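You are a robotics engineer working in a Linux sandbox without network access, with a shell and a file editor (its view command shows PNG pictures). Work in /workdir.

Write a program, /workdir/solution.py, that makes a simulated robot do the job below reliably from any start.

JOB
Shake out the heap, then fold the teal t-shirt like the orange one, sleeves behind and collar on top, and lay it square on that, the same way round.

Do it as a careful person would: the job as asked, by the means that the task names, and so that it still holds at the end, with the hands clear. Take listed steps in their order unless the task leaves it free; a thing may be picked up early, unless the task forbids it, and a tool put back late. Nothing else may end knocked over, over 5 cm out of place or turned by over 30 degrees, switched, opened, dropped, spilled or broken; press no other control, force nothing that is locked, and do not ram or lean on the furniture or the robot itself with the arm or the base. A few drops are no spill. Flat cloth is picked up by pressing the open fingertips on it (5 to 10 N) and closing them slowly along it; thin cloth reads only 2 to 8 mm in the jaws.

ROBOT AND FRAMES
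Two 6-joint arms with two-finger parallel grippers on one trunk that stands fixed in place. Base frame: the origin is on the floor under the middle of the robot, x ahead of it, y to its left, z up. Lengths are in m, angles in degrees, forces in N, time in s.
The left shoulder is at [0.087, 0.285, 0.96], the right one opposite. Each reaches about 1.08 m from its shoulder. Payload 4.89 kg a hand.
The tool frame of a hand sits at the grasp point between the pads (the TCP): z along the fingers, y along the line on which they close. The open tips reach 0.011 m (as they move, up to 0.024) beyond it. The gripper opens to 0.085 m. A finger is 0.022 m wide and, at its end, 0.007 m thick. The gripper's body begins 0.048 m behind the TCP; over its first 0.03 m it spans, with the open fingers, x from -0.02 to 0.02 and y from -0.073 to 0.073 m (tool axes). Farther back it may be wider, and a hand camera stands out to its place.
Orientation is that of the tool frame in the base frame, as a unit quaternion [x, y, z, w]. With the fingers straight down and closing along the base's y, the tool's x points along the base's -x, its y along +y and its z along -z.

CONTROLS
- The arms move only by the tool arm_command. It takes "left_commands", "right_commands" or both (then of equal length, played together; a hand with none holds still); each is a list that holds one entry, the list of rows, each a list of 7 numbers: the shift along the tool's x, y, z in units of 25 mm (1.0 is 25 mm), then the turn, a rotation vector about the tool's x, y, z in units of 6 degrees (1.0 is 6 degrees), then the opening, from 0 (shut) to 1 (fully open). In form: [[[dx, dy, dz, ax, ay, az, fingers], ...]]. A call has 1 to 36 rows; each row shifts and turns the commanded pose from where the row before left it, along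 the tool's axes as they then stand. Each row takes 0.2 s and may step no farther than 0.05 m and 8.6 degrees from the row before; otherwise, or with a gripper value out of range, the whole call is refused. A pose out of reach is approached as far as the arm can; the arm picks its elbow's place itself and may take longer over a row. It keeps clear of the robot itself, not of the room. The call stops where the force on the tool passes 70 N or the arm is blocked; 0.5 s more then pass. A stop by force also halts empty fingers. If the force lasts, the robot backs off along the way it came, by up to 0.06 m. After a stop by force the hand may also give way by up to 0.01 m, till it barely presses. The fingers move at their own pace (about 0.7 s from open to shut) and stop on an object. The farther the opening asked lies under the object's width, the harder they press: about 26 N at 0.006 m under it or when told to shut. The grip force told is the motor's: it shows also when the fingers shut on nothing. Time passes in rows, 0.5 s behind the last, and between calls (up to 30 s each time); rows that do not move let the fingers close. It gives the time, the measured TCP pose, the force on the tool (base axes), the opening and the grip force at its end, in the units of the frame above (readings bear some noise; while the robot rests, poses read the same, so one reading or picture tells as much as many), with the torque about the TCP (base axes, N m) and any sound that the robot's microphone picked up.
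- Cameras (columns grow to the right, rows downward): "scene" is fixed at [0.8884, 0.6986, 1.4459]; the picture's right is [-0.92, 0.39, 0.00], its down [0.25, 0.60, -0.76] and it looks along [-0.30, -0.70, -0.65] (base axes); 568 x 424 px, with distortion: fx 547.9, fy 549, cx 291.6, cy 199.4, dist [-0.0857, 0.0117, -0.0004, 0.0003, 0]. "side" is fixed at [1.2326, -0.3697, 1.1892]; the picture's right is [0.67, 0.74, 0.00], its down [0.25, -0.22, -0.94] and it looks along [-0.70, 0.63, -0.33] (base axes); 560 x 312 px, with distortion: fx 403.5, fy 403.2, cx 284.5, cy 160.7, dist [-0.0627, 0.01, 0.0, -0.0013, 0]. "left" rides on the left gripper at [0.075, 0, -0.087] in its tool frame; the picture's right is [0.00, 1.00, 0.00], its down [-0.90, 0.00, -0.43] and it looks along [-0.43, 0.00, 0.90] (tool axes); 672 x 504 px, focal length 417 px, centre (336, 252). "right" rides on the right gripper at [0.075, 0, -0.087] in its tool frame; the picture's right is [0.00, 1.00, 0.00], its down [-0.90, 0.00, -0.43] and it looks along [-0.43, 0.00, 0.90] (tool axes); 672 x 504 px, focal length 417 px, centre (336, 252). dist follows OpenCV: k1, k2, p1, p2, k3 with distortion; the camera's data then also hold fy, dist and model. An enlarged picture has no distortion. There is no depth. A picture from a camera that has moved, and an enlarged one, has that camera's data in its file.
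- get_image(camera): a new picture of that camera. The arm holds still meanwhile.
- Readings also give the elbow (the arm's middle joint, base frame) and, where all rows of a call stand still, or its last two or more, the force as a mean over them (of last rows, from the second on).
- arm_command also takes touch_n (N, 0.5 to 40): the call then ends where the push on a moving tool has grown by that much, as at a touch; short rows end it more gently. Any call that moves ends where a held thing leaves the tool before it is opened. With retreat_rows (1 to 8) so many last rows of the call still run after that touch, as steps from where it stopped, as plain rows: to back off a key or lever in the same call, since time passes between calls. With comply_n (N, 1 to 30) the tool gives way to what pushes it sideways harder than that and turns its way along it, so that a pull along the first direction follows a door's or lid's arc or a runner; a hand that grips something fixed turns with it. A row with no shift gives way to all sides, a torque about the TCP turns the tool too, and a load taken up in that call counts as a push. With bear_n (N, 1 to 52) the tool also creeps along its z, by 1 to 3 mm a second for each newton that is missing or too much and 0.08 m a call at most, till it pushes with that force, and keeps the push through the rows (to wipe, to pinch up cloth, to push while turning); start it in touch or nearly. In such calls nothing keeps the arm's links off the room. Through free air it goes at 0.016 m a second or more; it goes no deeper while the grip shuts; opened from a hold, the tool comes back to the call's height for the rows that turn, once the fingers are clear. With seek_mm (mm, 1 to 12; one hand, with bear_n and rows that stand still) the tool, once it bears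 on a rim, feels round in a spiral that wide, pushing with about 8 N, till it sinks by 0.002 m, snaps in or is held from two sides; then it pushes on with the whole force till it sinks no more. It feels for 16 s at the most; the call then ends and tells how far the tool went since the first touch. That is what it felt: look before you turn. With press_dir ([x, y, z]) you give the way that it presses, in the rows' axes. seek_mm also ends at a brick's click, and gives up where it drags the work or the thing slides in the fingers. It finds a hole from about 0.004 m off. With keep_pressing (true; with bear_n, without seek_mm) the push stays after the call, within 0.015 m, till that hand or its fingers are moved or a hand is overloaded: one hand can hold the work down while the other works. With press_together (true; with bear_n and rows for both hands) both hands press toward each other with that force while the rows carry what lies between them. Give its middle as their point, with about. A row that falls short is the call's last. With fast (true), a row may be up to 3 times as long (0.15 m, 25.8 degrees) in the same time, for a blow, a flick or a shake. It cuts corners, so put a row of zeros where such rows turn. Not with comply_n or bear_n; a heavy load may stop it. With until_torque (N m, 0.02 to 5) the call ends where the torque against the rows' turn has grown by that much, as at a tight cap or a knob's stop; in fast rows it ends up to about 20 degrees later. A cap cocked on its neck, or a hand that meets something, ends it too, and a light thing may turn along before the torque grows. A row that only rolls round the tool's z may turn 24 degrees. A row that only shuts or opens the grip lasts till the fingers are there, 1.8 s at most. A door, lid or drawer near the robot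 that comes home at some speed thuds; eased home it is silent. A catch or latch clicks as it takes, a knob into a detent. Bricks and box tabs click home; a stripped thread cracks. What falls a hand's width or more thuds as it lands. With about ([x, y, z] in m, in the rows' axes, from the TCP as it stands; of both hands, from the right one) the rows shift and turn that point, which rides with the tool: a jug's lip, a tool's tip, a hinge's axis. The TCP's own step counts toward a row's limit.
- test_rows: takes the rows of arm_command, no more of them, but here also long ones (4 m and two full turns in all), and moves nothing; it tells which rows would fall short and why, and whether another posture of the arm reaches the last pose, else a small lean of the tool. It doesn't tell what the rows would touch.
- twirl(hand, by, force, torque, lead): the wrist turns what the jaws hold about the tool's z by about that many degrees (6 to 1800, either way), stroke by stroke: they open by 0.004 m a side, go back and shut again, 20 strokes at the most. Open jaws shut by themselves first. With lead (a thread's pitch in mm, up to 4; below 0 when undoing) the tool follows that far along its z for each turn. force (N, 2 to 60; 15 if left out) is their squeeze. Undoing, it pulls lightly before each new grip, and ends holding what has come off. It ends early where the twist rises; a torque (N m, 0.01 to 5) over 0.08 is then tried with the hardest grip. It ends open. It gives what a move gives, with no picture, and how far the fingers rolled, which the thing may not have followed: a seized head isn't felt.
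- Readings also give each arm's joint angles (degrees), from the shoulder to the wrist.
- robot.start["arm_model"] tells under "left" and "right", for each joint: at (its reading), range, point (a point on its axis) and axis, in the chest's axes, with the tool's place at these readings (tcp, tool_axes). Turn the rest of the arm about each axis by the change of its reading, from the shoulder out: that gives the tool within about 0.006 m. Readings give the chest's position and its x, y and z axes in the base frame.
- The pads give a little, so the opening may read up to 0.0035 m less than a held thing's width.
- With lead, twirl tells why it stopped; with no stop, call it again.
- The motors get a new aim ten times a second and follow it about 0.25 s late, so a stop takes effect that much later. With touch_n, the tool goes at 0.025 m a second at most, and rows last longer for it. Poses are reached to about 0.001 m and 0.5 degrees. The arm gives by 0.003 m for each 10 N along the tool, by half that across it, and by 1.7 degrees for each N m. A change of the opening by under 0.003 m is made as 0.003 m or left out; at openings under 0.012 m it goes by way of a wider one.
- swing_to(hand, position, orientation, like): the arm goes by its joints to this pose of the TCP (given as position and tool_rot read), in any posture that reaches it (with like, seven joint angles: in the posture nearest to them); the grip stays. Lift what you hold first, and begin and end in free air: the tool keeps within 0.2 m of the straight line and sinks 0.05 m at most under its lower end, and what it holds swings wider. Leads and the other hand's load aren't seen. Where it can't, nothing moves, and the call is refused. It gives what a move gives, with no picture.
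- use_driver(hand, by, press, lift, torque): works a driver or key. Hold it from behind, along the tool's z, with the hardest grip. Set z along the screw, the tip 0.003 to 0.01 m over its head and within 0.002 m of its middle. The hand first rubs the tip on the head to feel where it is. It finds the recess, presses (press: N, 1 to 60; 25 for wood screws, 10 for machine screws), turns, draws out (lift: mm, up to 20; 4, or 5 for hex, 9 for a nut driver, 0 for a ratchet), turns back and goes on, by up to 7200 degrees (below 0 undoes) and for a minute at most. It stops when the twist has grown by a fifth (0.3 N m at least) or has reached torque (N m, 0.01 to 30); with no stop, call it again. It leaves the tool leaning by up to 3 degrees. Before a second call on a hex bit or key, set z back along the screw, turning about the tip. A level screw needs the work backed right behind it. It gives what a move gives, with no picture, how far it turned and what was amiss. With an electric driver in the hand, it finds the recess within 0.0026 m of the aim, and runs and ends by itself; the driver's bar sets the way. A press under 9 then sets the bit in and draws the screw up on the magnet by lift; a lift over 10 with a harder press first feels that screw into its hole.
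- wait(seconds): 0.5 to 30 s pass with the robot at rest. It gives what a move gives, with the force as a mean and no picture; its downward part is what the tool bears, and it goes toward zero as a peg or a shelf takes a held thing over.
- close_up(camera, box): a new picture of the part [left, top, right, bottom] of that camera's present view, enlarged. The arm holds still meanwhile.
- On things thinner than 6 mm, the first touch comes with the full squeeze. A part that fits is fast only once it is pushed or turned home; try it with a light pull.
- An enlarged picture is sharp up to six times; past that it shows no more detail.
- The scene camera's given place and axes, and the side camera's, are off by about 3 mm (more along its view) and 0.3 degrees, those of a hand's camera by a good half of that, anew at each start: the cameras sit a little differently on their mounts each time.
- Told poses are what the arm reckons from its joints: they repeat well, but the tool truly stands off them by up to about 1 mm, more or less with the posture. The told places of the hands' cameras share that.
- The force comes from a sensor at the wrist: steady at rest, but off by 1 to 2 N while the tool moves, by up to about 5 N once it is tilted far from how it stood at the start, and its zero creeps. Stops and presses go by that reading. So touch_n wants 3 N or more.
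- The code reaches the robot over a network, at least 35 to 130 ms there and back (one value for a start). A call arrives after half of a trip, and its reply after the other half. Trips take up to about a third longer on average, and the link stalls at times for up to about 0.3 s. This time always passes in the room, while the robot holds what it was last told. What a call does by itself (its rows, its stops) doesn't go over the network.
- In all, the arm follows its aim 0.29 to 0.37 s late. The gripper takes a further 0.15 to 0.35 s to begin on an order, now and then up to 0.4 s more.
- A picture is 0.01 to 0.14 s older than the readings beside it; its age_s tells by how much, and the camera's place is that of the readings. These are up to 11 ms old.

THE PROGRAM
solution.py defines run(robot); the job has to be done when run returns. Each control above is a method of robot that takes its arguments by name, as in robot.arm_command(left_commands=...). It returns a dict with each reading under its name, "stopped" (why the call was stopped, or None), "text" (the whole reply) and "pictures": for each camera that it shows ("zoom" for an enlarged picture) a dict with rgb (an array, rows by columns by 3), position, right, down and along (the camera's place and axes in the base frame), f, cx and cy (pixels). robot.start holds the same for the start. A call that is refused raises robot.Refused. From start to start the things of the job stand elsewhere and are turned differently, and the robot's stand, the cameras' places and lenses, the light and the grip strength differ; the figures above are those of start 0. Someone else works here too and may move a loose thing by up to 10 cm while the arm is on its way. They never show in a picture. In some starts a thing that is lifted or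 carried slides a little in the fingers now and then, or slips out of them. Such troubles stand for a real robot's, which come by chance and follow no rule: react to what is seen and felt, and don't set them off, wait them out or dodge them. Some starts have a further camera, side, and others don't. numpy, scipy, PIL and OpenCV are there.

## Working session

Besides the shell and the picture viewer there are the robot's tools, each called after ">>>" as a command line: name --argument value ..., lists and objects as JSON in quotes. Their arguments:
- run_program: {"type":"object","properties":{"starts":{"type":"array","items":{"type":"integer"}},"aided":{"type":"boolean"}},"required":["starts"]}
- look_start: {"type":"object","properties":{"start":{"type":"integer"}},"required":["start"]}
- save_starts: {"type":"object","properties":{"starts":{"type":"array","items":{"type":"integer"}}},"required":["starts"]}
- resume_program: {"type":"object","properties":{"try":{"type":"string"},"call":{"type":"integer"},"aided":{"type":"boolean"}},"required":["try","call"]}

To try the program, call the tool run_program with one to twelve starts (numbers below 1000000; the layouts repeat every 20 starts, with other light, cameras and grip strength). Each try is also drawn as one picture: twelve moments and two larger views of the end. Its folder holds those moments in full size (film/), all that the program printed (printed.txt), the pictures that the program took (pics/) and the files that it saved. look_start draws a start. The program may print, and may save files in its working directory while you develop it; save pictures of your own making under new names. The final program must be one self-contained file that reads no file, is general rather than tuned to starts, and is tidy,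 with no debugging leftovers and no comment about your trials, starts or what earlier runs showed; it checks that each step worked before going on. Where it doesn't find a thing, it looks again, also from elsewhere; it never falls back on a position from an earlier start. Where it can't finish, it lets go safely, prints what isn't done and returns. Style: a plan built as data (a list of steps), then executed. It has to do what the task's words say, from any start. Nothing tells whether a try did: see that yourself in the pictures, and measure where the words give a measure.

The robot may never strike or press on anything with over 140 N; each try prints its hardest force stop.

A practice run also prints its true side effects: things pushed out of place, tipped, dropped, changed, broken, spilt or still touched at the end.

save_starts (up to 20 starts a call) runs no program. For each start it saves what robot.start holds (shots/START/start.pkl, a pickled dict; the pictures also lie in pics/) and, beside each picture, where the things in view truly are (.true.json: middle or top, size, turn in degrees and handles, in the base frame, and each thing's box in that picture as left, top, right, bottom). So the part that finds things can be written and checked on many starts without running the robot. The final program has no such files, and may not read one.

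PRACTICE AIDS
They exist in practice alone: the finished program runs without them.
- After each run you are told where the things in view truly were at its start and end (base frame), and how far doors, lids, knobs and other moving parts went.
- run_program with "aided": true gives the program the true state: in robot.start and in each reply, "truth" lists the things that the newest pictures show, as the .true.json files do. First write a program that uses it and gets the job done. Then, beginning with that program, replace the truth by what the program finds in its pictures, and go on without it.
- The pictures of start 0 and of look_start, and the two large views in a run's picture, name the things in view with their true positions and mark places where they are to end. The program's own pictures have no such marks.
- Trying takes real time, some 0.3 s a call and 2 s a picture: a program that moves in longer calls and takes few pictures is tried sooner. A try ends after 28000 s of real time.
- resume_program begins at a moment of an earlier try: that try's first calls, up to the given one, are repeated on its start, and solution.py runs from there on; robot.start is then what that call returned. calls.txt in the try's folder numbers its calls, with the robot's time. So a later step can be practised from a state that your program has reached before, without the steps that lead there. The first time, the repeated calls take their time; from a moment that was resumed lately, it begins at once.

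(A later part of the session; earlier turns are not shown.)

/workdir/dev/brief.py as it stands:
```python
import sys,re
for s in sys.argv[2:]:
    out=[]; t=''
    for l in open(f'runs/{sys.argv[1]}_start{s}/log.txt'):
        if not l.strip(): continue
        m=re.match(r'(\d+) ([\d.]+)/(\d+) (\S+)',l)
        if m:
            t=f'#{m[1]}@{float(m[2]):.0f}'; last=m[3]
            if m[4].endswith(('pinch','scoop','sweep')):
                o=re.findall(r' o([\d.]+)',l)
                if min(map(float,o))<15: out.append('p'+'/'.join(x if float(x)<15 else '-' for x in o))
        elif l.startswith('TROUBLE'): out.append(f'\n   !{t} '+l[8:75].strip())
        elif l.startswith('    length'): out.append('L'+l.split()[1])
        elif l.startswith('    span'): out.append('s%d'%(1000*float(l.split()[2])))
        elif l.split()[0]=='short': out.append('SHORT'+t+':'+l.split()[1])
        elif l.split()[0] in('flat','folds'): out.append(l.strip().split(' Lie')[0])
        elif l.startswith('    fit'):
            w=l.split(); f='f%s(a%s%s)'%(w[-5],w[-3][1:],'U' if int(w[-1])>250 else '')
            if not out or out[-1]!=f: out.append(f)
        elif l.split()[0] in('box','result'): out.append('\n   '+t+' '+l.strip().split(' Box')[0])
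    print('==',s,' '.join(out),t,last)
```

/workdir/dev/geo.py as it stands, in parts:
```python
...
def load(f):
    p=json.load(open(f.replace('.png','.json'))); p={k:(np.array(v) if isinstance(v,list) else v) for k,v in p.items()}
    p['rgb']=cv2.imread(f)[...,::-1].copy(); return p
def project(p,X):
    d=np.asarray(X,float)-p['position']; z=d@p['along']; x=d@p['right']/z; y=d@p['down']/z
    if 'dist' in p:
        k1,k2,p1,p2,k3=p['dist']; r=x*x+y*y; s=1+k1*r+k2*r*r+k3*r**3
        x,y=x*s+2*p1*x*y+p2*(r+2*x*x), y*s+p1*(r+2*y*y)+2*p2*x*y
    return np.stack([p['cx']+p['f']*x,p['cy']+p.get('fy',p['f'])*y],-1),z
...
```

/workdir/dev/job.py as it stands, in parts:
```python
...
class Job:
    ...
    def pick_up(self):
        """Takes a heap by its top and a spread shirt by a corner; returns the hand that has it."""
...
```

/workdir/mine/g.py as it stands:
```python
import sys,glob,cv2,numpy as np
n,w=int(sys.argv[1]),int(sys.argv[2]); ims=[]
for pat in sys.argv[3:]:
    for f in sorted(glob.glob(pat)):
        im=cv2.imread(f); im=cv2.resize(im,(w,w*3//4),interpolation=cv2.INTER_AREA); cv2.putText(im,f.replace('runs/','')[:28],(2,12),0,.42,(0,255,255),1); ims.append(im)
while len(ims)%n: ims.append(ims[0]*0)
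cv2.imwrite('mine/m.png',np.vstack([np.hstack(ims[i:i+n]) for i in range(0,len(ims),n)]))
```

View /workdir/mine/m.png

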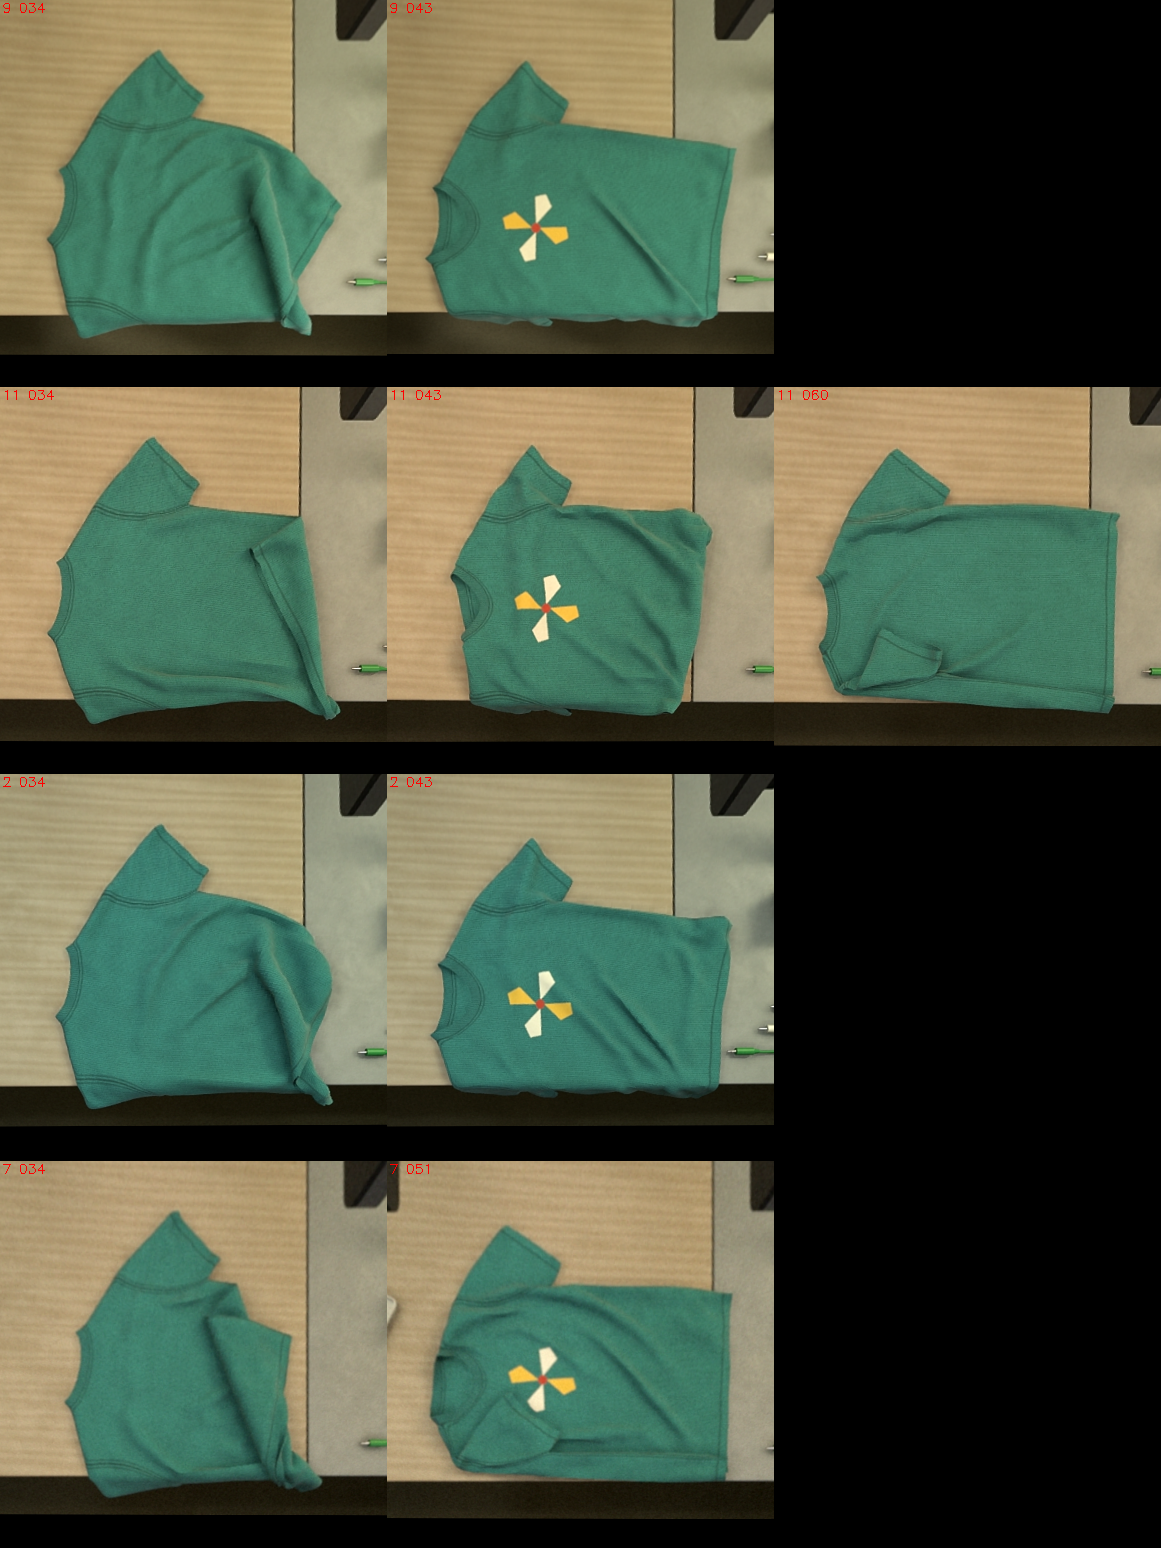

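```bash
cd /workdir && grep -n "def sweep" -A24 dev/job_v7.py; grep -n "self.sweep" -B14 -A14 dev/job_v7.py | head -150; python3 dev/brief.py 014 2 7 9 11 14 15 19 4 | cut -c1-400
```

```text
455:    def sweep(self, spots, ahead, gap):
456-        """Pins the folded shirt with one finger of each hand, and sweeps all layers of its left edge against that with the other."""
457-        out = unit(ahead + 90)
458-        leans = {'left': -8 * out, 'right': VAR['lean'] * unit(ahead) - 8 * out}
459-        self.come_down({h: resting(pose(spots[h] + (0.008 - gap / 2) * out, 0, ahead, leans[h], gap), TABLE_Z + 0.002) for h in HANDS})
460-        paths = {}
461-        for hand in HANDS:
462-            p = self.arms.now(hand)
463-            paths[hand] = [p] * 4 + [pose(p[:2] - (part * (gap / 2 - 0.002) + 0.0004 * k) * out, lean=p[4:6] - 15 * part * out, gap=gap * (1 - part))
464-                                     for k, part in enumerate(np.minimum(np.arange(1, 9) / 5, 1))]
465-        self.arms.move(paths, bear_n=7)
466-        self.check_taken(*HANDS)
467-
468-    def lay_on_pile(self):
469-        """Takes the folded shirt by both ends of its left edge and draws it onto the pile, its other edge trailing."""
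470-        self.see_pile((OVERHEAD, OVER_PILE))
471-        pile, box = self.pile, self.see_folded(0.014, self.pile.ahead, FOLDED_LENGTH)
472-        lie, vs = box.lie(), {'left': VAR['v'], 'right': box.length - 0.028}
473-        edge = np.median([self.view.extent(lie, 0, v)[0] for v in np.linspace(0.04, box.length - 0.03, 7)])
474-        self.sweep({h: lie.place((min(edge, self.view.extent(lie, 0, v)[0]), v)) for h, v in vs.items()}, box.ahead, VAR['sweep'])
475-        self.arms.picture('scene')
476-        target = Box(pile.middle, pile.ahead, box.length, box.width).lie()
477-        starts = {h: self.arms.now(h) for h in HANDS}
478-        ends = {h: target.place(lie.in_pattern(p[:2]) - [VAR['over'], SIDE[h] * 0.003]) for h, p in starts.items()}
479-        left, rise = unit(pile.ahead + 90), VAR['rise']
460-        paths = {}
461-        for hand in HANDS:
462-            p = self.arms.now(hand)
463-            paths[hand] = [p] * 4 + [pose(p[:2] - (part * (gap / 2 - 0.002) + 0.0004 * k) * out, lean=p[4:6] - 15 * part * out, gap=gap * (1 - part))
464-                                     for k, part in enumerate(np.minimum(np.arange(1, 9) / 5, 1))]
465-        self.arms.move(paths, bear_n=7)
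466-        self.check_taken(*HANDS)
467-
468-    def lay_on_pile(self):
469-        """Takes the folded shirt by both ends of its left edge and draws it onto the pile, its other edge trailing."""
470-        self.see_pile((OVERHEAD, OVER_PILE))
471-        pile, box = self.pile, self.see_folded(0.014, self.pile.ahead, FOLDED_LENGTH)
472-        lie, vs = box.lie(), {'left': VAR['v'], 'right': box.length - 0.028}
473-        edge = np.median([self.view.extent(lie, 0, v)[0] for v in np.linspace(0.04, box.length - 0.03, 7)])
474:        self.sweep({h: lie.place((min(edge, self.view.extent(lie, 0, v)[0]), v)) for h, v in vs.items()}, box.ahead, VAR['sweep'])
475-        self.arms.picture('scene')
476-        target = Box(pile.middle, pile.ahead, box.length, box.width).lie()
477-        starts = {h: self.arms.now(h) for h in HANDS}
478-        ends = {h: target.place(lie.in_pattern(p[:2]) - [VAR['over'], SIDE[h] * 0.003]) for h, p in starts.items()}
479-        left, rise = unit(pile.ahead + 90), VAR['rise']
480-        holds = [{h: pose(p[:2] + part * (ends[h] - p[:2]), z, pile.ahead, VAR['lean'] * unit(pile.ahead) * (h == 'right') - lean * left)
481-                  for h, p in starts.items()}
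482-                 for part, z, lean in [(0.05, TABLE_Z + 0.06, 23), (0.2, PILE_TOP + rise, 20), (0.5, PILE_TOP + rise, 15), (0.88, PILE_TOP + rise, 10), (1, PILE_TOP + 0.037, 5)]]
483-        self.carry(holds[:3], 0.03)
484-        self.arms.picture('scene')
485-        self.carry(holds[3:], 0.03)
486-        self.arms.picture('scene')
487-        self.let_go(*HANDS, brush=VAR['brush'] * left)
488-
== 2 L0.242 L0.463 f1.8(a.107) p3.2/2.3 s401 f-0.8(a.138) flat 9.0 [0.41  0.01  0.051] p3.7/6.0 s376 f1.3(a.144U) flat 1.1 [0.463 0.007 0.007] f1.3(a.144U) flat 1.1 [0.463 0.007 0.007] p3.7/3.9 s435 folds 0.002 [-0.005  0.166] [0.014 0.478] [0.02  0.482] p3.7/3.7 
   #56@138 box [0.759, 0.132, 90.0, 0.474, 0.212, 0.974] p6.0/7.6 
   #62@160 box [0.76, -0.063, 92.0, 0.244, 0.254, 0.901] SHORT#65@169:0.008 
   #67@172 box [0.81, -0.021, 11.314, 0.241, 0.249, 0.89] 
   #76@189 box [0.81, -0.022, 12.432, 0.243, 0.249, 0.89] p3.9/5.3 
   #86@204 result [-0.01, -0.015, -14.0, 0.232, 0.276, 0.852] 
   #91@215 result [-0.016, -0.007, -8.5, 0.236, 0.264, 0.854] #93@217 2859
== 7 L0.245 L0.471 f1.2(a.096) p3.2/2.4 s373 f0.7(a.117) flat 9.0 [0.324 0.044 0.117] p6.8/3.2 p4.0/4.0 s394 f11.6(a.151U) flat 1.1 [0.474 0.003 0.005] f11.6(a.151U) flat 1.1 [0.474 0.003 0.005] p3.6/8.4 s446 folds 0.001 [0.01  0.173] [0.005 0.481] [0.025 0.483] p6.8/7.6 
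   #64@175 box [0.764, 0.123, 89.5, 0.481, 0.212, 0.965] p5.6/4.0 
   #70@192 box [0.769, 0.152, 90.5, 0.387, 0.214, 0.95] p6.0/6.8 
   #76@213 box [0.79, -0.071, 90.0, 0.24, 0.23, 0.94] 
   #81@226 box [0.746, -0.029, -5.593, 0.239, 0.229, 0.925] 
   #90@243 box [0.747, -0.029, -5.695, 0.24, 0.229, 0.922] p4.0/8.0 
   #100@258 result [-0.009, -0.012, -7.0, 0.239, 0.226, 0.939] 
   #105@270 result [0.003, -0.016, -5.5, 0.237, 0.229, 0.933] #107@272 3137
== 9 L0.234 L0.463 f0.9(a.107) p3.2/3.2 s404 f-1.0(a.14) flat 4.3 [0.434 0.018 0.043] p3.6/7.6 s404 f2.1(a.148U) flat 1.0 [0.475 0.007 0.01 ] f2.1(a.148U) flat 1.0 [0.475 0.007 0.01 ] p6.5/8.3 s445 folds 0.002 [-0.003  0.165] [0.013 0.479] [0.019 0.479] p6.8/6.8 
   #56@146 box [0.761, 0.122, 90.0, 0.474, 0.208, 0.982] p5.0/7.6 
   #62@168 box [0.771, -0.064, 90.0, 0.246, 0.232, 0.943] 
   #67@181 box [0.742, -0.026, -4.572, 0.243, 0.234, 0.919] 
   #76@199 box [0.743, -0.028, -3.665, 0.243, 0.234, 0.922] p7.2/7.6 
   #86@215 result [-0.006, -0.009, -3.0, 0.238, 0.235, 0.9] 
   #91@228 result [0.005, -0.063, -8.0, 0.244, 0.203, 0.867] #93@229 2951
== 11 L0.245 L0.466 f0.9(a.114) p2.8/2.0 s388 f0.0(a.14) flat 9.0 [0.392 0.03  0.06 ] p3.2/8.0 s302 f8.2(a.13U) flat 8.1 [0.402 0.011 0.027] p5.2/3.2 p4.1/3.6 s425 f2.7(a.155) flat 0.1 [0.477 0.005 0.005] p3.2/3.6 s402 f1.7(a.161U) flat 1.2 [0.456 0.012 0.014] f1.7(a.161U) flat 1.2 [0.456 0.012 0.014] p3.2/3.6 s442 folds 0.001 [-0.007  0.163] [0.013 0.485] [0.014 0.484] p3.6/3.2 
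   #82@221 box [0.775, 0.117, 91.5, 0.477, 0.213, 0.963] p7.1/3.2 
   #88@243 box [0.778, 0.122, 92.0, 0.441, 0.218, 0.943] p8.0/3.2 
   #94@266 box [0.798, -0.071, 90.0, 0.244, 0.238, 0.935] 
   !#98@277 Trouble('stopped in row 2 (right hand): the held thing left the too #98@277 3393
== 14 L0.245 L0.466 f1.9(a.107) p3.2/3.7 s403 f0.4(a.145) flat 4.0 [0.439 0.016 0.036] p2.8/4.4 s404 f4.8(a.151U) flat 3.2 [0.47  0.006 0.011] p4.8/5.5 p3.7/6.0 s432 f0.6(a.152) flat 0.6 [0.485 0.005 0.006] p3.2/5.3 s401 f1.7(a.158U) flat 0.1 [0.459 0.005 0.008] f1.7(a.158U) flat 0.1 [0.459 0.005 0.008] p3.2/5.5 s444 folds 0.002 [-0.006  0.165] [0.01 0.48] [0.019 0.488] p5.3/5.5 
   #82@242 box [0.761, 0.118, 90.0, 0.482, 0.212, 0.967] p3.9/8.5 
   #88@262 box [0.765, 0.114, 91.5, 0.458, 0.218, 0.937] p5.3/6.4 
   #94@282 box [0.781, -0.073, 90.0, 0.237, 0.248, 0.904] 
   #99@295 box [0.817, -0.022, 9.157, 0.232, 0.245, 0.909] 
   !#105@308 TimeUp() #105@308 3442
== 15 L0.241 L0.465 f0.6(a.101) p3.2/2.8 s384 f-0.5(a.135) flat 2.7 [0.422 0.013 0.028] p3.2/3.7 s398 f2.5(a.159U) flat 0.8 [0.48  0.012 0.012] f2.5(a.159U) flat 0.8 [0.48  0.012 0.012] p3.7/7.6 s438 folds 0.002 [-0.007  0.171] [0.01  0.486] [0.019 0.487] p3.7/5.3 
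   #56@156 box [0.761, 0.125, 89.5, 0.485, 0.217, 0.964] p6.4/6.4 
   #62@180 box [0.763, -0.068, 89.0, 0.241, 0.257, 0.895] 
   #67@194 box [0.743, -0.029, 0.108, 0.24, 0.256, 0.879] 
   #76@210 box [0.743, -0.03, -0.235, 0.24, 0.258, 0.871] p4.8/5.5 
   #86@227 result [-0.007, -0.014, -8.0, 0.235, 0.275, 0.862] 
   #91@239 result [-0.014, -0.006, -5.5, 0.236, 0.27, 0.86] #93@241 2922
== 19 L0.239 L0.442 L0.455 f1.5(a.101) p3.6/2.5 s346 f0.8(a.111) flat 9.0 [0.333 0.028 0.124] p3.2/3.2 p4.0/3.6 s422 f2.1(a.149U) flat 0.4 [0.479 0.002 0.005] f2.1(a.149U) flat 0.4 [0.479 0.002 0.005] p3.2/6.1 s438 folds 0.001 [-0.003  0.172] [0.011 0.483] [0.023 0.483] p3.6/4.3 
   #72@189 box [0.764, 0.131, 89.0, 0.479, 0.211, 0.977] p5.0/4.7 
   #78@206 box [0.769, 0.163, 90.0, 0.376, 0.212, 0.976] p6.5/6.1 
   #84@228 box [0.779, -0.051, 90.0, 0.244, 0.224, 0.945] 
   #89@239 box [0.847, -0.018, 17.619, 0.242, 0.223, 0.93] 
   #98@253 box [0.848, -0.019, 18.262, 0.241, 0.222, 0.934] p9.7/8.3 
   #108@268 result [-0.002, -0.003, -4.0, 0.242, 0.206, 0.901] 
   #113@279 result [-0.049, -0.055, 3.0, 0.239, 0.174, 0.881] #115@281 3370
== 4 L0.215 L0.453 fnone(a.092) 
   !#24@44 Trouble('no sleeve lies free') p3.7/- L0.47 f-0.7(a.104U) p3.3/3.0 s386 f1.3(a.144U) flat 1.0 [0.458 0.011 0.022] f1.3(a.144U) flat 1.0 [0.458 0.011 0.022] p3.7/3.7 s437 folds 0.002 [-0.007  0.171] [0.014 0.483] [0.02  0.487] p3.7/4.1 
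   #64@151 box [0.761, 0.12, 88.5, 0.479, 0.213, 0.96] p7.0/5.6 
   #70@169 box [0.762, -0.069, 88.5, 0.249, 0.245, 0.913] 
   #75@182 box [0.742, -0.026, -2.992, 0.244, 0.243, 0.896] 
   #84@199 box [0.743, -0.03, -0.216, 0.245, 0.243, 0.891] p5.9/8.1 
   #94@216 result [-0.01, -0.013, -9.5, 0.238, 0.264, 0.874] 
   #99@228 result [-0.006, -0.015, -10.0, 0.239, 0.264, 0.856] #101@230 2795
```

```bash
cd /workdir && sed -n '/def turn_over/,/^# ---/p' runs/011_start9/solution.py; python3 dev/brief.py 011 2 4 6 7 9 11 | cut -c1-400;  python3 dev/brief.py 012 2 4 5 6 7 9 11 14 15 19 13| cut -c1-400; grep -n "def scoop" -A25 runs/012_start9/solution.py
```

```text
    def turn_over(self):
        """Lifts the folded shirt by its open end and lays it down chest up, its collar away from the robot."""
        box = self.see_folded(0.012, self.lie.turn + 180, 0.245)
        lie, bar = Lie(box.place(box.length / 2), box.ahead + 180), wrap(box.ahead - 90)
        side = VAR['flip'] == 'side'
        v = 0.05 if side else VAR['v']
        low, high = self.view.extent(lie, 0, 0.06)
        if side:
            self.scoop({'left': pose(lie.place((high, v)), 0, bar - 90, -42 * unit(bar)),
                        'right': pose(lie.place((low, v)), 0, bar + 90, 45 * unit(bar))}, 0.02)
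        else:
            self.pinch({'left': pose(lie.place((high - 0.025, v)), yaw=bar, lean=-10 * unit(bar), gap=VAR['gap']),
                        'right': pose(lie.place((low + 0.025, v)), yaw=bar, lean=25 * unit(bar), gap=VAR['gap'])}, TABLE_Z + 0.012)
        starts = {h: self.arms.now(h) for h in HANDS}
        half = np.linalg.norm(starts['left'][:2] - starts['right'][:2]) / 2 + 0.003
        first, hang = (starts['left'][:2] + starts['right'][:2]) / 2, box.length - v
        final = np.clip(self.pile.ahead, -15, 15) * 0

        def hold(middle, height, direction, flipped):
            inward = 45 if side else 15
            return {h: pose(middle + SIDE[h] * half * unit(direction), TABLE_Z + height,
                            starts[h][3] + direction - bar + side * SIDE[h] * min(flipped, 172), -SIDE[h] * inward * unit(direction)) for h in HANDS}
        back, ahead = lie.direction((0, 1)), unit(final)
        fold = BUNDLE_AT - box.length / 2 * ahead
        up = [hold(first + back * hang * (1 - unit(a)[0]) * 0.8, 0.035 + (hang + 0.02) * unit(a)[1], bar, a) for a in (25, 55, 90)]
        self.carry(up, 0.04)
        self.arms.picture('scene')
        over = first + 0.8 * hang * back
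        self.carry([hold(over + part * (fold - over), hang + 0.06, bar + part * (final + 90 - bar), 90) for part in (0.25, 0.5, 0.75, 1)], 0.04)
        self.arms.picture('scene')
        floor = 0.035 if side else 0.047
        self.carry([hold(fold + ahead * hang * -unit(a)[0], floor + (hang - 0.025) * unit(a)[1], final + 90, a) for a in (105, 130, 155, 180)], 0.035)
        self.arms.picture('scene')
        self.let_go(*HANDS, gap=0.035, brush=None if side else 0.055 * ahead)

    # ---- onto the pile

    def lay_on_pile(self):
        """Takes the folded shirt by its left edge and draws it onto the pile, its other edge trailing."""
        self.see_pile()
        box, pile, depth = self.see_folded(0.012, 0, 0.245), self.pile, 0.03
        if not self.view.face_up:
            raise Trouble('the folded shirt lies chest down')
        out, left = unit(box.ahead + 90), unit(pile.ahead + 90)
        self.scoop({'left': pose(box.place(0, box.width / 2), 0, box.ahead, -55 * out)}, depth)
        self.arms.picture('scene')
        reach, rise = box.width - depth, VAR['rise']
        run = np.sqrt(reach ** 2 - rise ** 2)
        start, end = box.place(0, -box.width / 2), pile.place(0, -box.width / 2)
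        pull = np.linalg.norm(end - start)
        trail = CubicHermiteSpline([0, 1], [start, end], [pull * out, 1.3 * pull * left])
        holds = []
        for part in np.linspace(0.04, 0.96, 10):
            way = angle_of(trail(part, 1))
            at = trail(part) + run * unit(way)
            floor = np.interp((end - at) @ left, (0.06, 0.2), (PILE_TOP, TABLE_Z))
            holds.append(pose(at, floor + rise + 0.01, way - 90, -55 * unit(way)))
        holds += [pose(end + (reach - back) * left, PILE_TOP + height, pile.ahead, -55 * left) for back, height in [(0.012, 0.055), (0, 0.036)]]
        self.carry([{'left': p} for p in holds[:5]], 0.035)
        self.arms.picture('scene')
        self.carry([{'left': p} for p in holds[5:]], 0.03)
        self.let_go('left', gap=0.035)

    def square_up(self):
        view, pile = self.look(PILE_TOP + 0.012, (OVER_PILE,)), self.pile
        box = Box.around(view.points, pile.ahead)
        off = box.middle - pile.middle
        note('    result', np.round([off @ unit(pile.ahead), off @ unit(pile.ahead + 90), box.ahead - pile.ahead, box.length, box.width, view.area / (box.length * box.width)], 3).tolist(), pile)
        self.arms.move({'left': [watching(np.append(pile.middle, PILE_TOP + 0.2), 0, 0.33) + pose((0, 0), 0, 0, (-35, 0), 0)]}, step=0.13)
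        self.arms.picture('left')


# ------------------------------------------------------------------ the plan
== 2 fnone(a.031) L0.226 L0.455 f1.0(a.107) p3.7/3.7 s399 f1.1(a.142) flat 1.3 [0.434 0.021 0.057] p2.8/3.7 s404 f-0.3(a.153U) flat 0.4 [0.476 0.014 0.017] f-0.3(a.153U) flat 0.4 [0.476 0.014 0.017] p3.2/3.7 s439 f4.2(a.137) flat 0.1 [0.482 0.005 0.005] folds [0.101 0.108 0.108] p3.7/3.2 
   #59@135 box [0.698, 0.118, 91.283, 0.476, 0.184, 0.961] p3.7/3.2 
   #65@151 box [0.697, 0.231, 93.783, 0.229, 0.192, 0.938] p2.1/2.8 
   #79@180 box [0.725, 0.189, 21.0, 0.184, 0.344, 0.812] 
   !#79@180 Trouble('the folds do not lie square') #79@180 2468
== 4 fnone(a.029) L0.209 L0.503 f2.3(a.095) p3.3/3.3 s390 f0.3(a.127) flat 9.0 [0.373 0.007 0.056] p3.3/3.7 s400 f0.9(a.158U) flat 0.5 [0.473 0.006 0.006] f0.9(a.158U) flat 0.5 [0.473 0.006 0.006] p8.1/6.7 s439 f1.1(a.138) flat 0.4 [0.48  0.002 0.004] folds [0.106 0.11  0.113] p5.6/3.7 
   #59@151 box [0.709, 0.122, 89.756, 0.47, 0.192, 0.957] p6.3/7.0 
   #65@172 box [0.713, 0.232, 90.256, 0.238, 0.196, 0.944] 
   !#69@180 Trouble('the left hand holds no cloth') #70@182 2170
== 6 fnone(a.029) L0.211 L0.472 f11.1(a.098) p3.2/2.0 s401 f0.5(a.151) flat 1.1 [0.446 0.021 0.044] p2.7/3.6 s404 f4.7(a.152U) flat 0.3 [0.463 0.005 0.006] f4.7(a.152U) flat 0.3 [0.463 0.005 0.006] p3.2/3.2 s442 f3.4(a.136) flat 0.1 [0.479 0.003 0.008] folds [0.107 0.108 0.107] p6.0/3.2 
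   #59@148 box [0.708, 0.133, 90.433, 0.467, 0.201, 0.966] p7.1/4.1 
   #65@169 box [0.708, 0.245, 91.933, 0.228, 0.204, 0.952] p5.6/8.3 
   #78@196 box [0.807, 0.091, 3.5, 0.208, 0.205, 0.812] 
   !#78@196 Trouble('the folds do not lie square') #78@196 2600
== 7 fnone(a.03) L0.231 L0.46 f0.8(a.108) p3.2/4.0 s404 f1.0(a.142) flat 9.0 [0.394 0.03  0.033] p3.2/8.4 s320 f3.3(a.142U) flat 0.2 [0.458 0.015 0.015] p3.6/4.0 s388 f4.8(a.155) flat 0.0 [0.473 0.003 0.003] p3.6/3.6 s389 f5.4(a.153U) flat -0.0 [0.451 0.003 0.003] f5.4(a.153U) flat -0.0 [0.451 0.003 0.003] p3.6/3.6 s436 f7.5(a.137) flat 0.3 [0.479 0.004 0.006] folds [0.111 0.106 0.102] p4.4/3.6 
   #79@188 box [0.706, 0.118, 90.932, 0.468, 0.202, 0.96] p7.2/7.6 
   #85@209 box [0.705, 0.23, 93.932, 0.229, 0.206, 0.954] p0.0/4.4 
   !#89@218 Trouble('stopped in row 5 (left hand): the arm was blocked (arm nea #90@219 2608
== 9 fnone(a.03) L0.231 L0.468 f0.8(a.107) p3.2/4.0 s395 f0.2(a.136) flat 9.0 [0.405 0.012 0.055] p3.6/5.8 s372 f1.6(a.148U) flat 0.3 [0.47  0.011 0.011] f1.6(a.148U) flat 0.3 [0.47  0.011 0.011] p3.2/3.6 s439 f1.1(a.136) flat 0.4 [0.479 0.004 0.006] folds [0.106 0.107 0.097] p3.6/6.5 
   #59@138 box [0.708, 0.13, 88.97, 0.472, 0.197, 0.96] p6.8/7.2 
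   #65@158 box [0.708, 0.245, 91.97, 0.232, 0.2, 0.946] p8.6/8.6 
   #78@188 box [0.738, 0.081, 1.0, 0.286, 0.222, 0.822] 
   !#78@188 Trouble('the folds do not lie square') #78@188 2515
== 11 fnone(a.03) L0.221 L0.472 f1.6(a.099) p3.2/2.8 s396 f0.6(a.138) flat 8.1 [0.411 0.02  0.053] p3.2/4.1 s405 f1.1(a.157U) flat 1.5 [0.475 0.009 0.01 ] f1.1(a.157U) flat 1.5 [0.475 0.009 0.01 ] p3.2/3.2 s437 f0.4(a.141) flat 0.2 [0.486 0.005 0.008] folds [0.115 0.117 0.112] p3.2/2.8 
   #59@139 box [0.716, 0.128, 90.466, 0.474, 0.203, 0.961] p7.1/6.4 
   #65@164 box [0.716, 0.24, 91.466, 0.235, 0.206, 0.95] 
   !#69@172 Trouble('the left hand holds no cloth') #70@174 2309
== 2 L0.232 L0.468 f0.9(a.102) p3.2/3.2 s388 f0.3(a.131) flat 9.0 [0.375 0.015 0.063] p3.2/4.8 s314 f6.0(a.129U) flat 9.0 [0.39  0.029 0.038] p3.2/2.3 SHORT#45@100:0.009 p3.7/3.7 s427 f-0.1(a.15) flat 0.6 [0.479 0.004 0.007] p3.2/3.7 s404 f1.8(a.158U) flat 0.2 [0.466 0.003 0.005] f1.8(a.158U) flat 0.2 [0.466 0.003 0.005] p3.2/3.7 s434 folds 0.002 [-0.002  0.164] [0.013 0.483] [0.016 0.485] p3.7/3.
   #83@209 box [0.758, 0.127, 90.0, 0.476, 0.214, 0.975] p2.3/2.8 SHORT#86@217:0.009 
   #90@225 box [0.761, 0.171, 91.0, 0.358, 0.232, 0.929] p3.7/4.4 SHORT#93@233:0.009 
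   #97@241 box [0.771, -0.018, 92.5, 0.256, 0.245, 0.916] 
   #105@256 box [0.759, 0.101, 0.0, 0.256, 0.24, 0.917] p7.1/- 
   #114@275 result [0.009, -0.008, -1.5, 0.229, 0.243, 0.861] 
   !#116@277 TimeUp() #116@277 3995
== 4 L0.207 L0.459 fnone(a.099) 
   !#24@43 Trouble('no sleeve lies free') p-/0.0 SHORT#31@56:0.021 
   !#32@58 Missed('the fingers shut on no cloth') p3.7/- L0.459 fnone(a.082) 
   !#48@94 Trouble('no sleeve lies free') p-/6.3 L0.423 fnone(a.096) 
   !#65@132 Trouble('no sleeve lies free') p5.2/- L0.471 fnone(a.074) 
   !#82@164 Trouble('no sleeve lies free') p8.1/- L0.275 L0.417 fnone(a.057U) 
   !#107@219 Trouble('no sleeve lies free') p7.0/- L0.473 f3.1(a.106) p3.0/2.2 s406 
   !#130@276 TimeUp() #130@276 3924
== 5 L0.229 L0.449 f0.7(a.101) p3.3/3.3 s375 f0.5(a.127) flat 6.1 [0.402 0.011 0.044] p3.0/3.3 s397 f2.9(a.145U) flat 0.5 [0.46  0.006 0.006] f2.9(a.145U) flat 0.5 [0.46  0.006 0.006] p3.3/3.3 s430 folds 0.002 [0.002 0.164] [0.015 0.476] [0.02  0.478] p3.3/3.7 
   #56@131 box [0.755, 0.131, 89.5, 0.472, 0.215, 0.973] p6.7/6.3 
   #63@152 box [0.758, 0.165, 90.5, 0.372, 0.228, 0.933] p4.1/6.7 
   #70@174 box [0.767, -0.049, 91.0, 0.255, 0.235, 0.93] 
   #78@189 box [0.758, 0.094, 3.0, 0.253, 0.232, 0.905] p7.8/- 
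   #87@208 result [0.0, -0.01, 1.5, 0.234, 0.228, 0.895] 
   #95@218 result [-0.001, -0.011, 0.5, 0.236, 0.226, 0.892] 
   #101@226 result [0.0, -0.008, 1.0, 0.237, 0.226, 0.89] #103@227 3367
== 6 L0.212 L0.459 f11.7(a.098) p2.7/2.0 s396 f2.3(a.156) flat 1.4 [0.455 0.016 0.03 ] p2.7/3.2 s400 f2.8(a.154U) flat 0.2 [0.467 0.01  0.013] f2.8(a.154U) flat 0.2 [0.467 0.01  0.013] p6.5/3.2 s437 folds 0.003 [-0.005  0.162] [0.014 0.475] [0.016 0.476] p3.6/3.2 
   #56@146 box [0.766, 0.134, 90.5, 0.476, 0.213, 0.975] p4.1/4.4 
   #63@161 box [0.769, 0.157, 92.5, 0.393, 0.218, 0.949] p8.0/8.8 
   #70@182 box [0.796, -0.093, 89.5, 0.256, 0.238, 0.938] 
   #74@186 box [0.797, -0.093, 90.5, 0.256, 0.238, 0.941] p9.2/- 
   #83@208 result [0.008, -0.003, -2.0, 0.234, 0.241, 0.818] 
   #91@218 result [0.007, -0.003, -1.5, 0.235, 0.238, 0.822] 
   #97@226 result [0.006, -0.002, -1.5, 0.236, 0.239, 0.819] #99@228 3282
== 7 L0.231 L0.442 f6.2(a.087) p3.6/2.4 s279 f1.0(a.108) flat 9.0 [0.309 0.079 0.097] p7.2/7.6 SHORT#38@83:0.165 
   !#38@83 Trouble('a hand did not get where it was sent') L0.503 fnone(a.083) 
   !#49@104 Trouble('no sleeve lies free') p4.4/- L0.513 f2.4(a.111U) p3.6/4.4 s404 f2.2(a.16U) flat 1.1 [0.465 0.003 0.004] f2.2(a.16U) flat 1.1 [0.465 0.003 0.004] p3.6/4.0 s442 folds 0.003 [-0.003  0.175] [0.012 0.489] [0.03  0.495] p4.0/4.4 
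   #89@211 box [0.752, 0.124, 88.0, 0.483, 0.214, 0.969] p7.6/6.8 SHORT#93@225:0.104 
   !#93@225 Trouble('stopped in row 5 (left hand): the held thing left the tool #94@227 3530
== 9 L0.222 L0.469 f1.5(a.103) p3.6/3.2 s404 f-0.2(a.138) flat 4.1 [0.421 0.022 0.053] p4.0/5.8 s405 f1.0(a.148U) flat 7.3 [0.467 0.007 0.009] p6.5/2.5 p7.2/8.3 s432 f1.3(a.149) flat 1.3 [0.479 0.006 0.009] p3.2/4.7 s403 f2.1(a.161U) flat 0.0 [0.474 0.004 0.005] f2.1(a.161U) flat 0.0 [0.474 0.004 0.005] p3.6/7.6 s441 folds 0.001 [-0.007  0.161] [0.011 0.482] [0.013 0.484] p4.3/3.6 
   #83@226 box [0.761, 0.119, 88.5, 0.477, 0.21, 0.97] p5.0/7.6 
   #90@246 box [0.764, 0.15, 91.0, 0.385, 0.217, 0.95] p8.3/7.9 
   #97@268 box [0.784, -0.08, 86.5, 0.238, 0.233, 0.935] 
   !#100@276 TimeUp() #100@276 4071
== 11 L0.225 L0.466 f1.9(a.104) p3.2/2.4 s396 f1.0(a.137) flat 3.9 [0.425 0.019 0.042] p2.8/4.3 s404 f0.6(a.149U) flat 0.8 [0.469 0.007 0.008] f0.6(a.149U) flat 0.8 [0.469 0.007 0.008] p3.2/3.6 s443 folds 0.003 [-0.008  0.164] [0.01  0.478] [0.018 0.482] p3.6/3.2 
   #56@144 box [0.773, 0.121, 90.5, 0.479, 0.21, 0.977] p3.6/2.4 
   #63@163 box [0.773, 0.157, 91.5, 0.387, 0.223, 0.932] SHORT#65@166:0.009 p2.8/7.1 
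   #70@184 box [0.793, -0.069, 90.0, 0.24, 0.248, 0.892] 
   #74@189 box [0.792, -0.07, 89.0, 0.241, 0.247, 0.893] p7.6/- 
   #83@210 result [0.006, -0.003, 0.0, 0.233, 0.242, 0.878] 
   #91@220 result [0.005, -0.003, 0.0, 0.234, 0.242, 0.88] 
   #97@227 result [0.005, -0.003, 0.5, 0.234, 0.242, 0.881] #99@229 3383
== 14 L0.234 L0.466 f2.6(a.099) p3.2/1.6 s399 f2.3(a.149) flat 4.4 [0.447 0.006 0.021] p2.8/2.8 s404 f1.4(a.146U) flat 9.0 [0.422 0.014 0.047] p5.3/3.2 p3.7/3.7 s417 f1.3(a.151) flat 0.1 [0.481 0.003 0.003] p3.2/5.5 s393 f2.9(a.159U) flat 1.0 [0.466 0.006 0.009] f2.9(a.159U) flat 1.0 [0.466 0.006 0.009] p3.2/3.7 s435 folds 0.002 [-0.008  0.164] [0.008 0.483] [0.017 0.487] p5.5/6.4 
   #83@228 box [0.766, 0.117, 90.0, 0.48, 0.214, 0.97] p4.8/5.5 
   #90@249 box [0.78, 0.154, 93.5, 0.383, 0.243, 0.876] p4.8/7.1 
   #97@270 box [0.802, -0.074, 90.0, 0.258, 0.25, 0.905] 
   !#100@279 TimeUp() #100@279 3924
587:    def scoop(self, edges, depth, surface=TABLE_Z):
588-        """Slides a finger under an edge of the folded shirt and shuts on all its layers; the poses lean inward."""
589-        starts, paths = {}, {}
590-        for hand, p in edges.items():
591-            def inside(by, gap, clear):
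592-                return resting(pose(p[:2] + by * unit(angle_of(p[4:6])), 0, p[3], p[4:6], gap), surface + clear)
593-            starts[hand], under, shut = inside(-0.008, 0.06, 0.0), inside(depth + 0.012, 0.06, 0.0), inside(depth, 0.008, 0.001)
594-            paths[hand] = [*np.linspace(under, shut, 5), *shutting(raised(shut, 0.004))]
595-        self.come_down(starts)
596-        self.arms.move(paths, step=0.012)
597-        self.check_taken(*edges)
598-
599-    def carry(self, holds, step=0.048):
600-        self.arms.move({h: [p[h] for p in holds] for h in holds[0]}, step)
601-        self.check_held(*holds[0])
602-
603-    def let_go(self, *hands, gap=0.03, brush=None):
604-        """Opens the fingers and draws them out of the cloth: backward, or by the level way given as brush."""
605-        paths = {}
606-        for hand in hands:
607-            p = self.arms.now(hand)
608-            out = -0.04 * axes_of(p)[:, 2] if brush is None else np.append(brush, 0.002)
609-            paths[hand] = [pose(p[:2] + k * out[:2], p[2] + k * out[2], gap=gap) for k in (0.04, 0.08, 0.12, 0.16, 0.6, 1)]
610-            paths[hand].append(pose(z=p[2] + out[2] + 0.048))
611-        self.arms.move(paths)
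612-Traceback (most recent call last):
  File "/workdir/dev/brief.py", line 4, in <module>
    for l in open(f'runs/{sys.argv[1]}_start{s}/log.txt'):
             ~~~~^^^^^^^^^^^^^^^^^^^^^^^^^^^^^^^^^^^^^^^^
FileNotFoundError: [Errno 2] No such file or directory: 'runs/012_start15/log.txt'
```

```bash
cd /workdir && cat > mine/e.py <<'E'
import sys,glob; sys.path.insert(0,'dev'); import geo,cv2,numpy as np
for k in range(20):
    fs=sorted(glob.glob(f'runs/0[01]*_start{k}/c*pick_up.look_left.png'))
    if not fs: continue
    p=geo.load(fs[-1]); out=[]
    for y in (-.1,-.02,.06,.3):
        xs=np.arange(.53,.63,.0005); uv=geo.project(p,np.c_[xs,np.full(len(xs),y),np.full(len(xs),.74)])[0]
        g=cv2.remap(p['rgb'][...,1].astype('f4'),(uv[:,0]-.5).astype('f4')[None],(uv[:,1]-.5).astype('f4')[None],cv2.INTER_LINEAR)[0]
        d=np.convolve(np.diff(g),np.ones(7),'same'); out.append(round(xs[d.argmax()],4))
    print(k,out)
E
python3 mine/e.py; python3 mine/g.py 3 500 'runs/014_start9/c0[68]*scene.png' 'start0/pics/000_side.png' 'start0/pics/000_right.png'
```

```text
0 [np.float64(0.5805), np.float64(0.5805), np.float64(0.5815), np.float64(0.5825)]
1 [np.float64(0.581), np.float64(0.581), np.float64(0.581), np.float64(0.5805)]
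2 [np.float64(0.58), np.float64(0.58), np.float64(0.5795), np.float64(0.5785)]
3 [np.float64(0.576), np.float64(0.576), np.float64(0.5765), np.float64(0.577)]
4 [np.float64(0.5825), np.float64(0.582), np.float64(0.582), np.float64(0.581)]
5 [np.float64(0.5805), np.float64(0.58), np.float64(0.58), np.float64(0.5805)]
6 [np.float64(0.58), np.float64(0.5795), np.float64(0.5795), np.float64(0.5805)]
7 [np.float64(0.578), np.float64(0.578), np.float64(0.5775), np.float64(0.5775)]
8 [np.float64(0.5845), np.float64(0.5845), np.float64(0.5845), np.float64(0.5845)]
9 [np.float64(0.5795), np.float64(0.5795), np.float64(0.5795), np.float64(0.58)]
10 [np.float64(0.582), np.float64(0.582), np.float64(0.582), np.float64(0.5815)]
11 [np.float64(0.5815), np.float64(0.582), np.float64(0.5825), np.float64(0.584)]
12 [np.float64(0.579), np.float64(0.579), np.float64(0.579), np.float64(0.579)]
13 [np.float64(0.5795), np.float64(0.5795), np.float64(0.58), np.float64(0.582)]
14 [np.float64(0.5795), np.float64(0.5795), np.float64(0.5795), np.float64(0.58)]
15 [np.float64(0.579), np.float64(0.579), np.float64(0.5785), np.float64(0.579)]
16 [np.float64(0.581), np.float64(0.581), np.float64(0.5815), np.float64(0.5815)]
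17 [np.float64(0.581), np.float64(0.5815), np.float64(0.5815), np.float64(0.5825)]
18 [np.float64(0.5785), np.float64(0.5785), np.float64(0.5785), np.float64(0.5795)]
19 [np.float64(0.581), np.float64(0.581), np.float64(0.582), np.float64(0.5825)]
```

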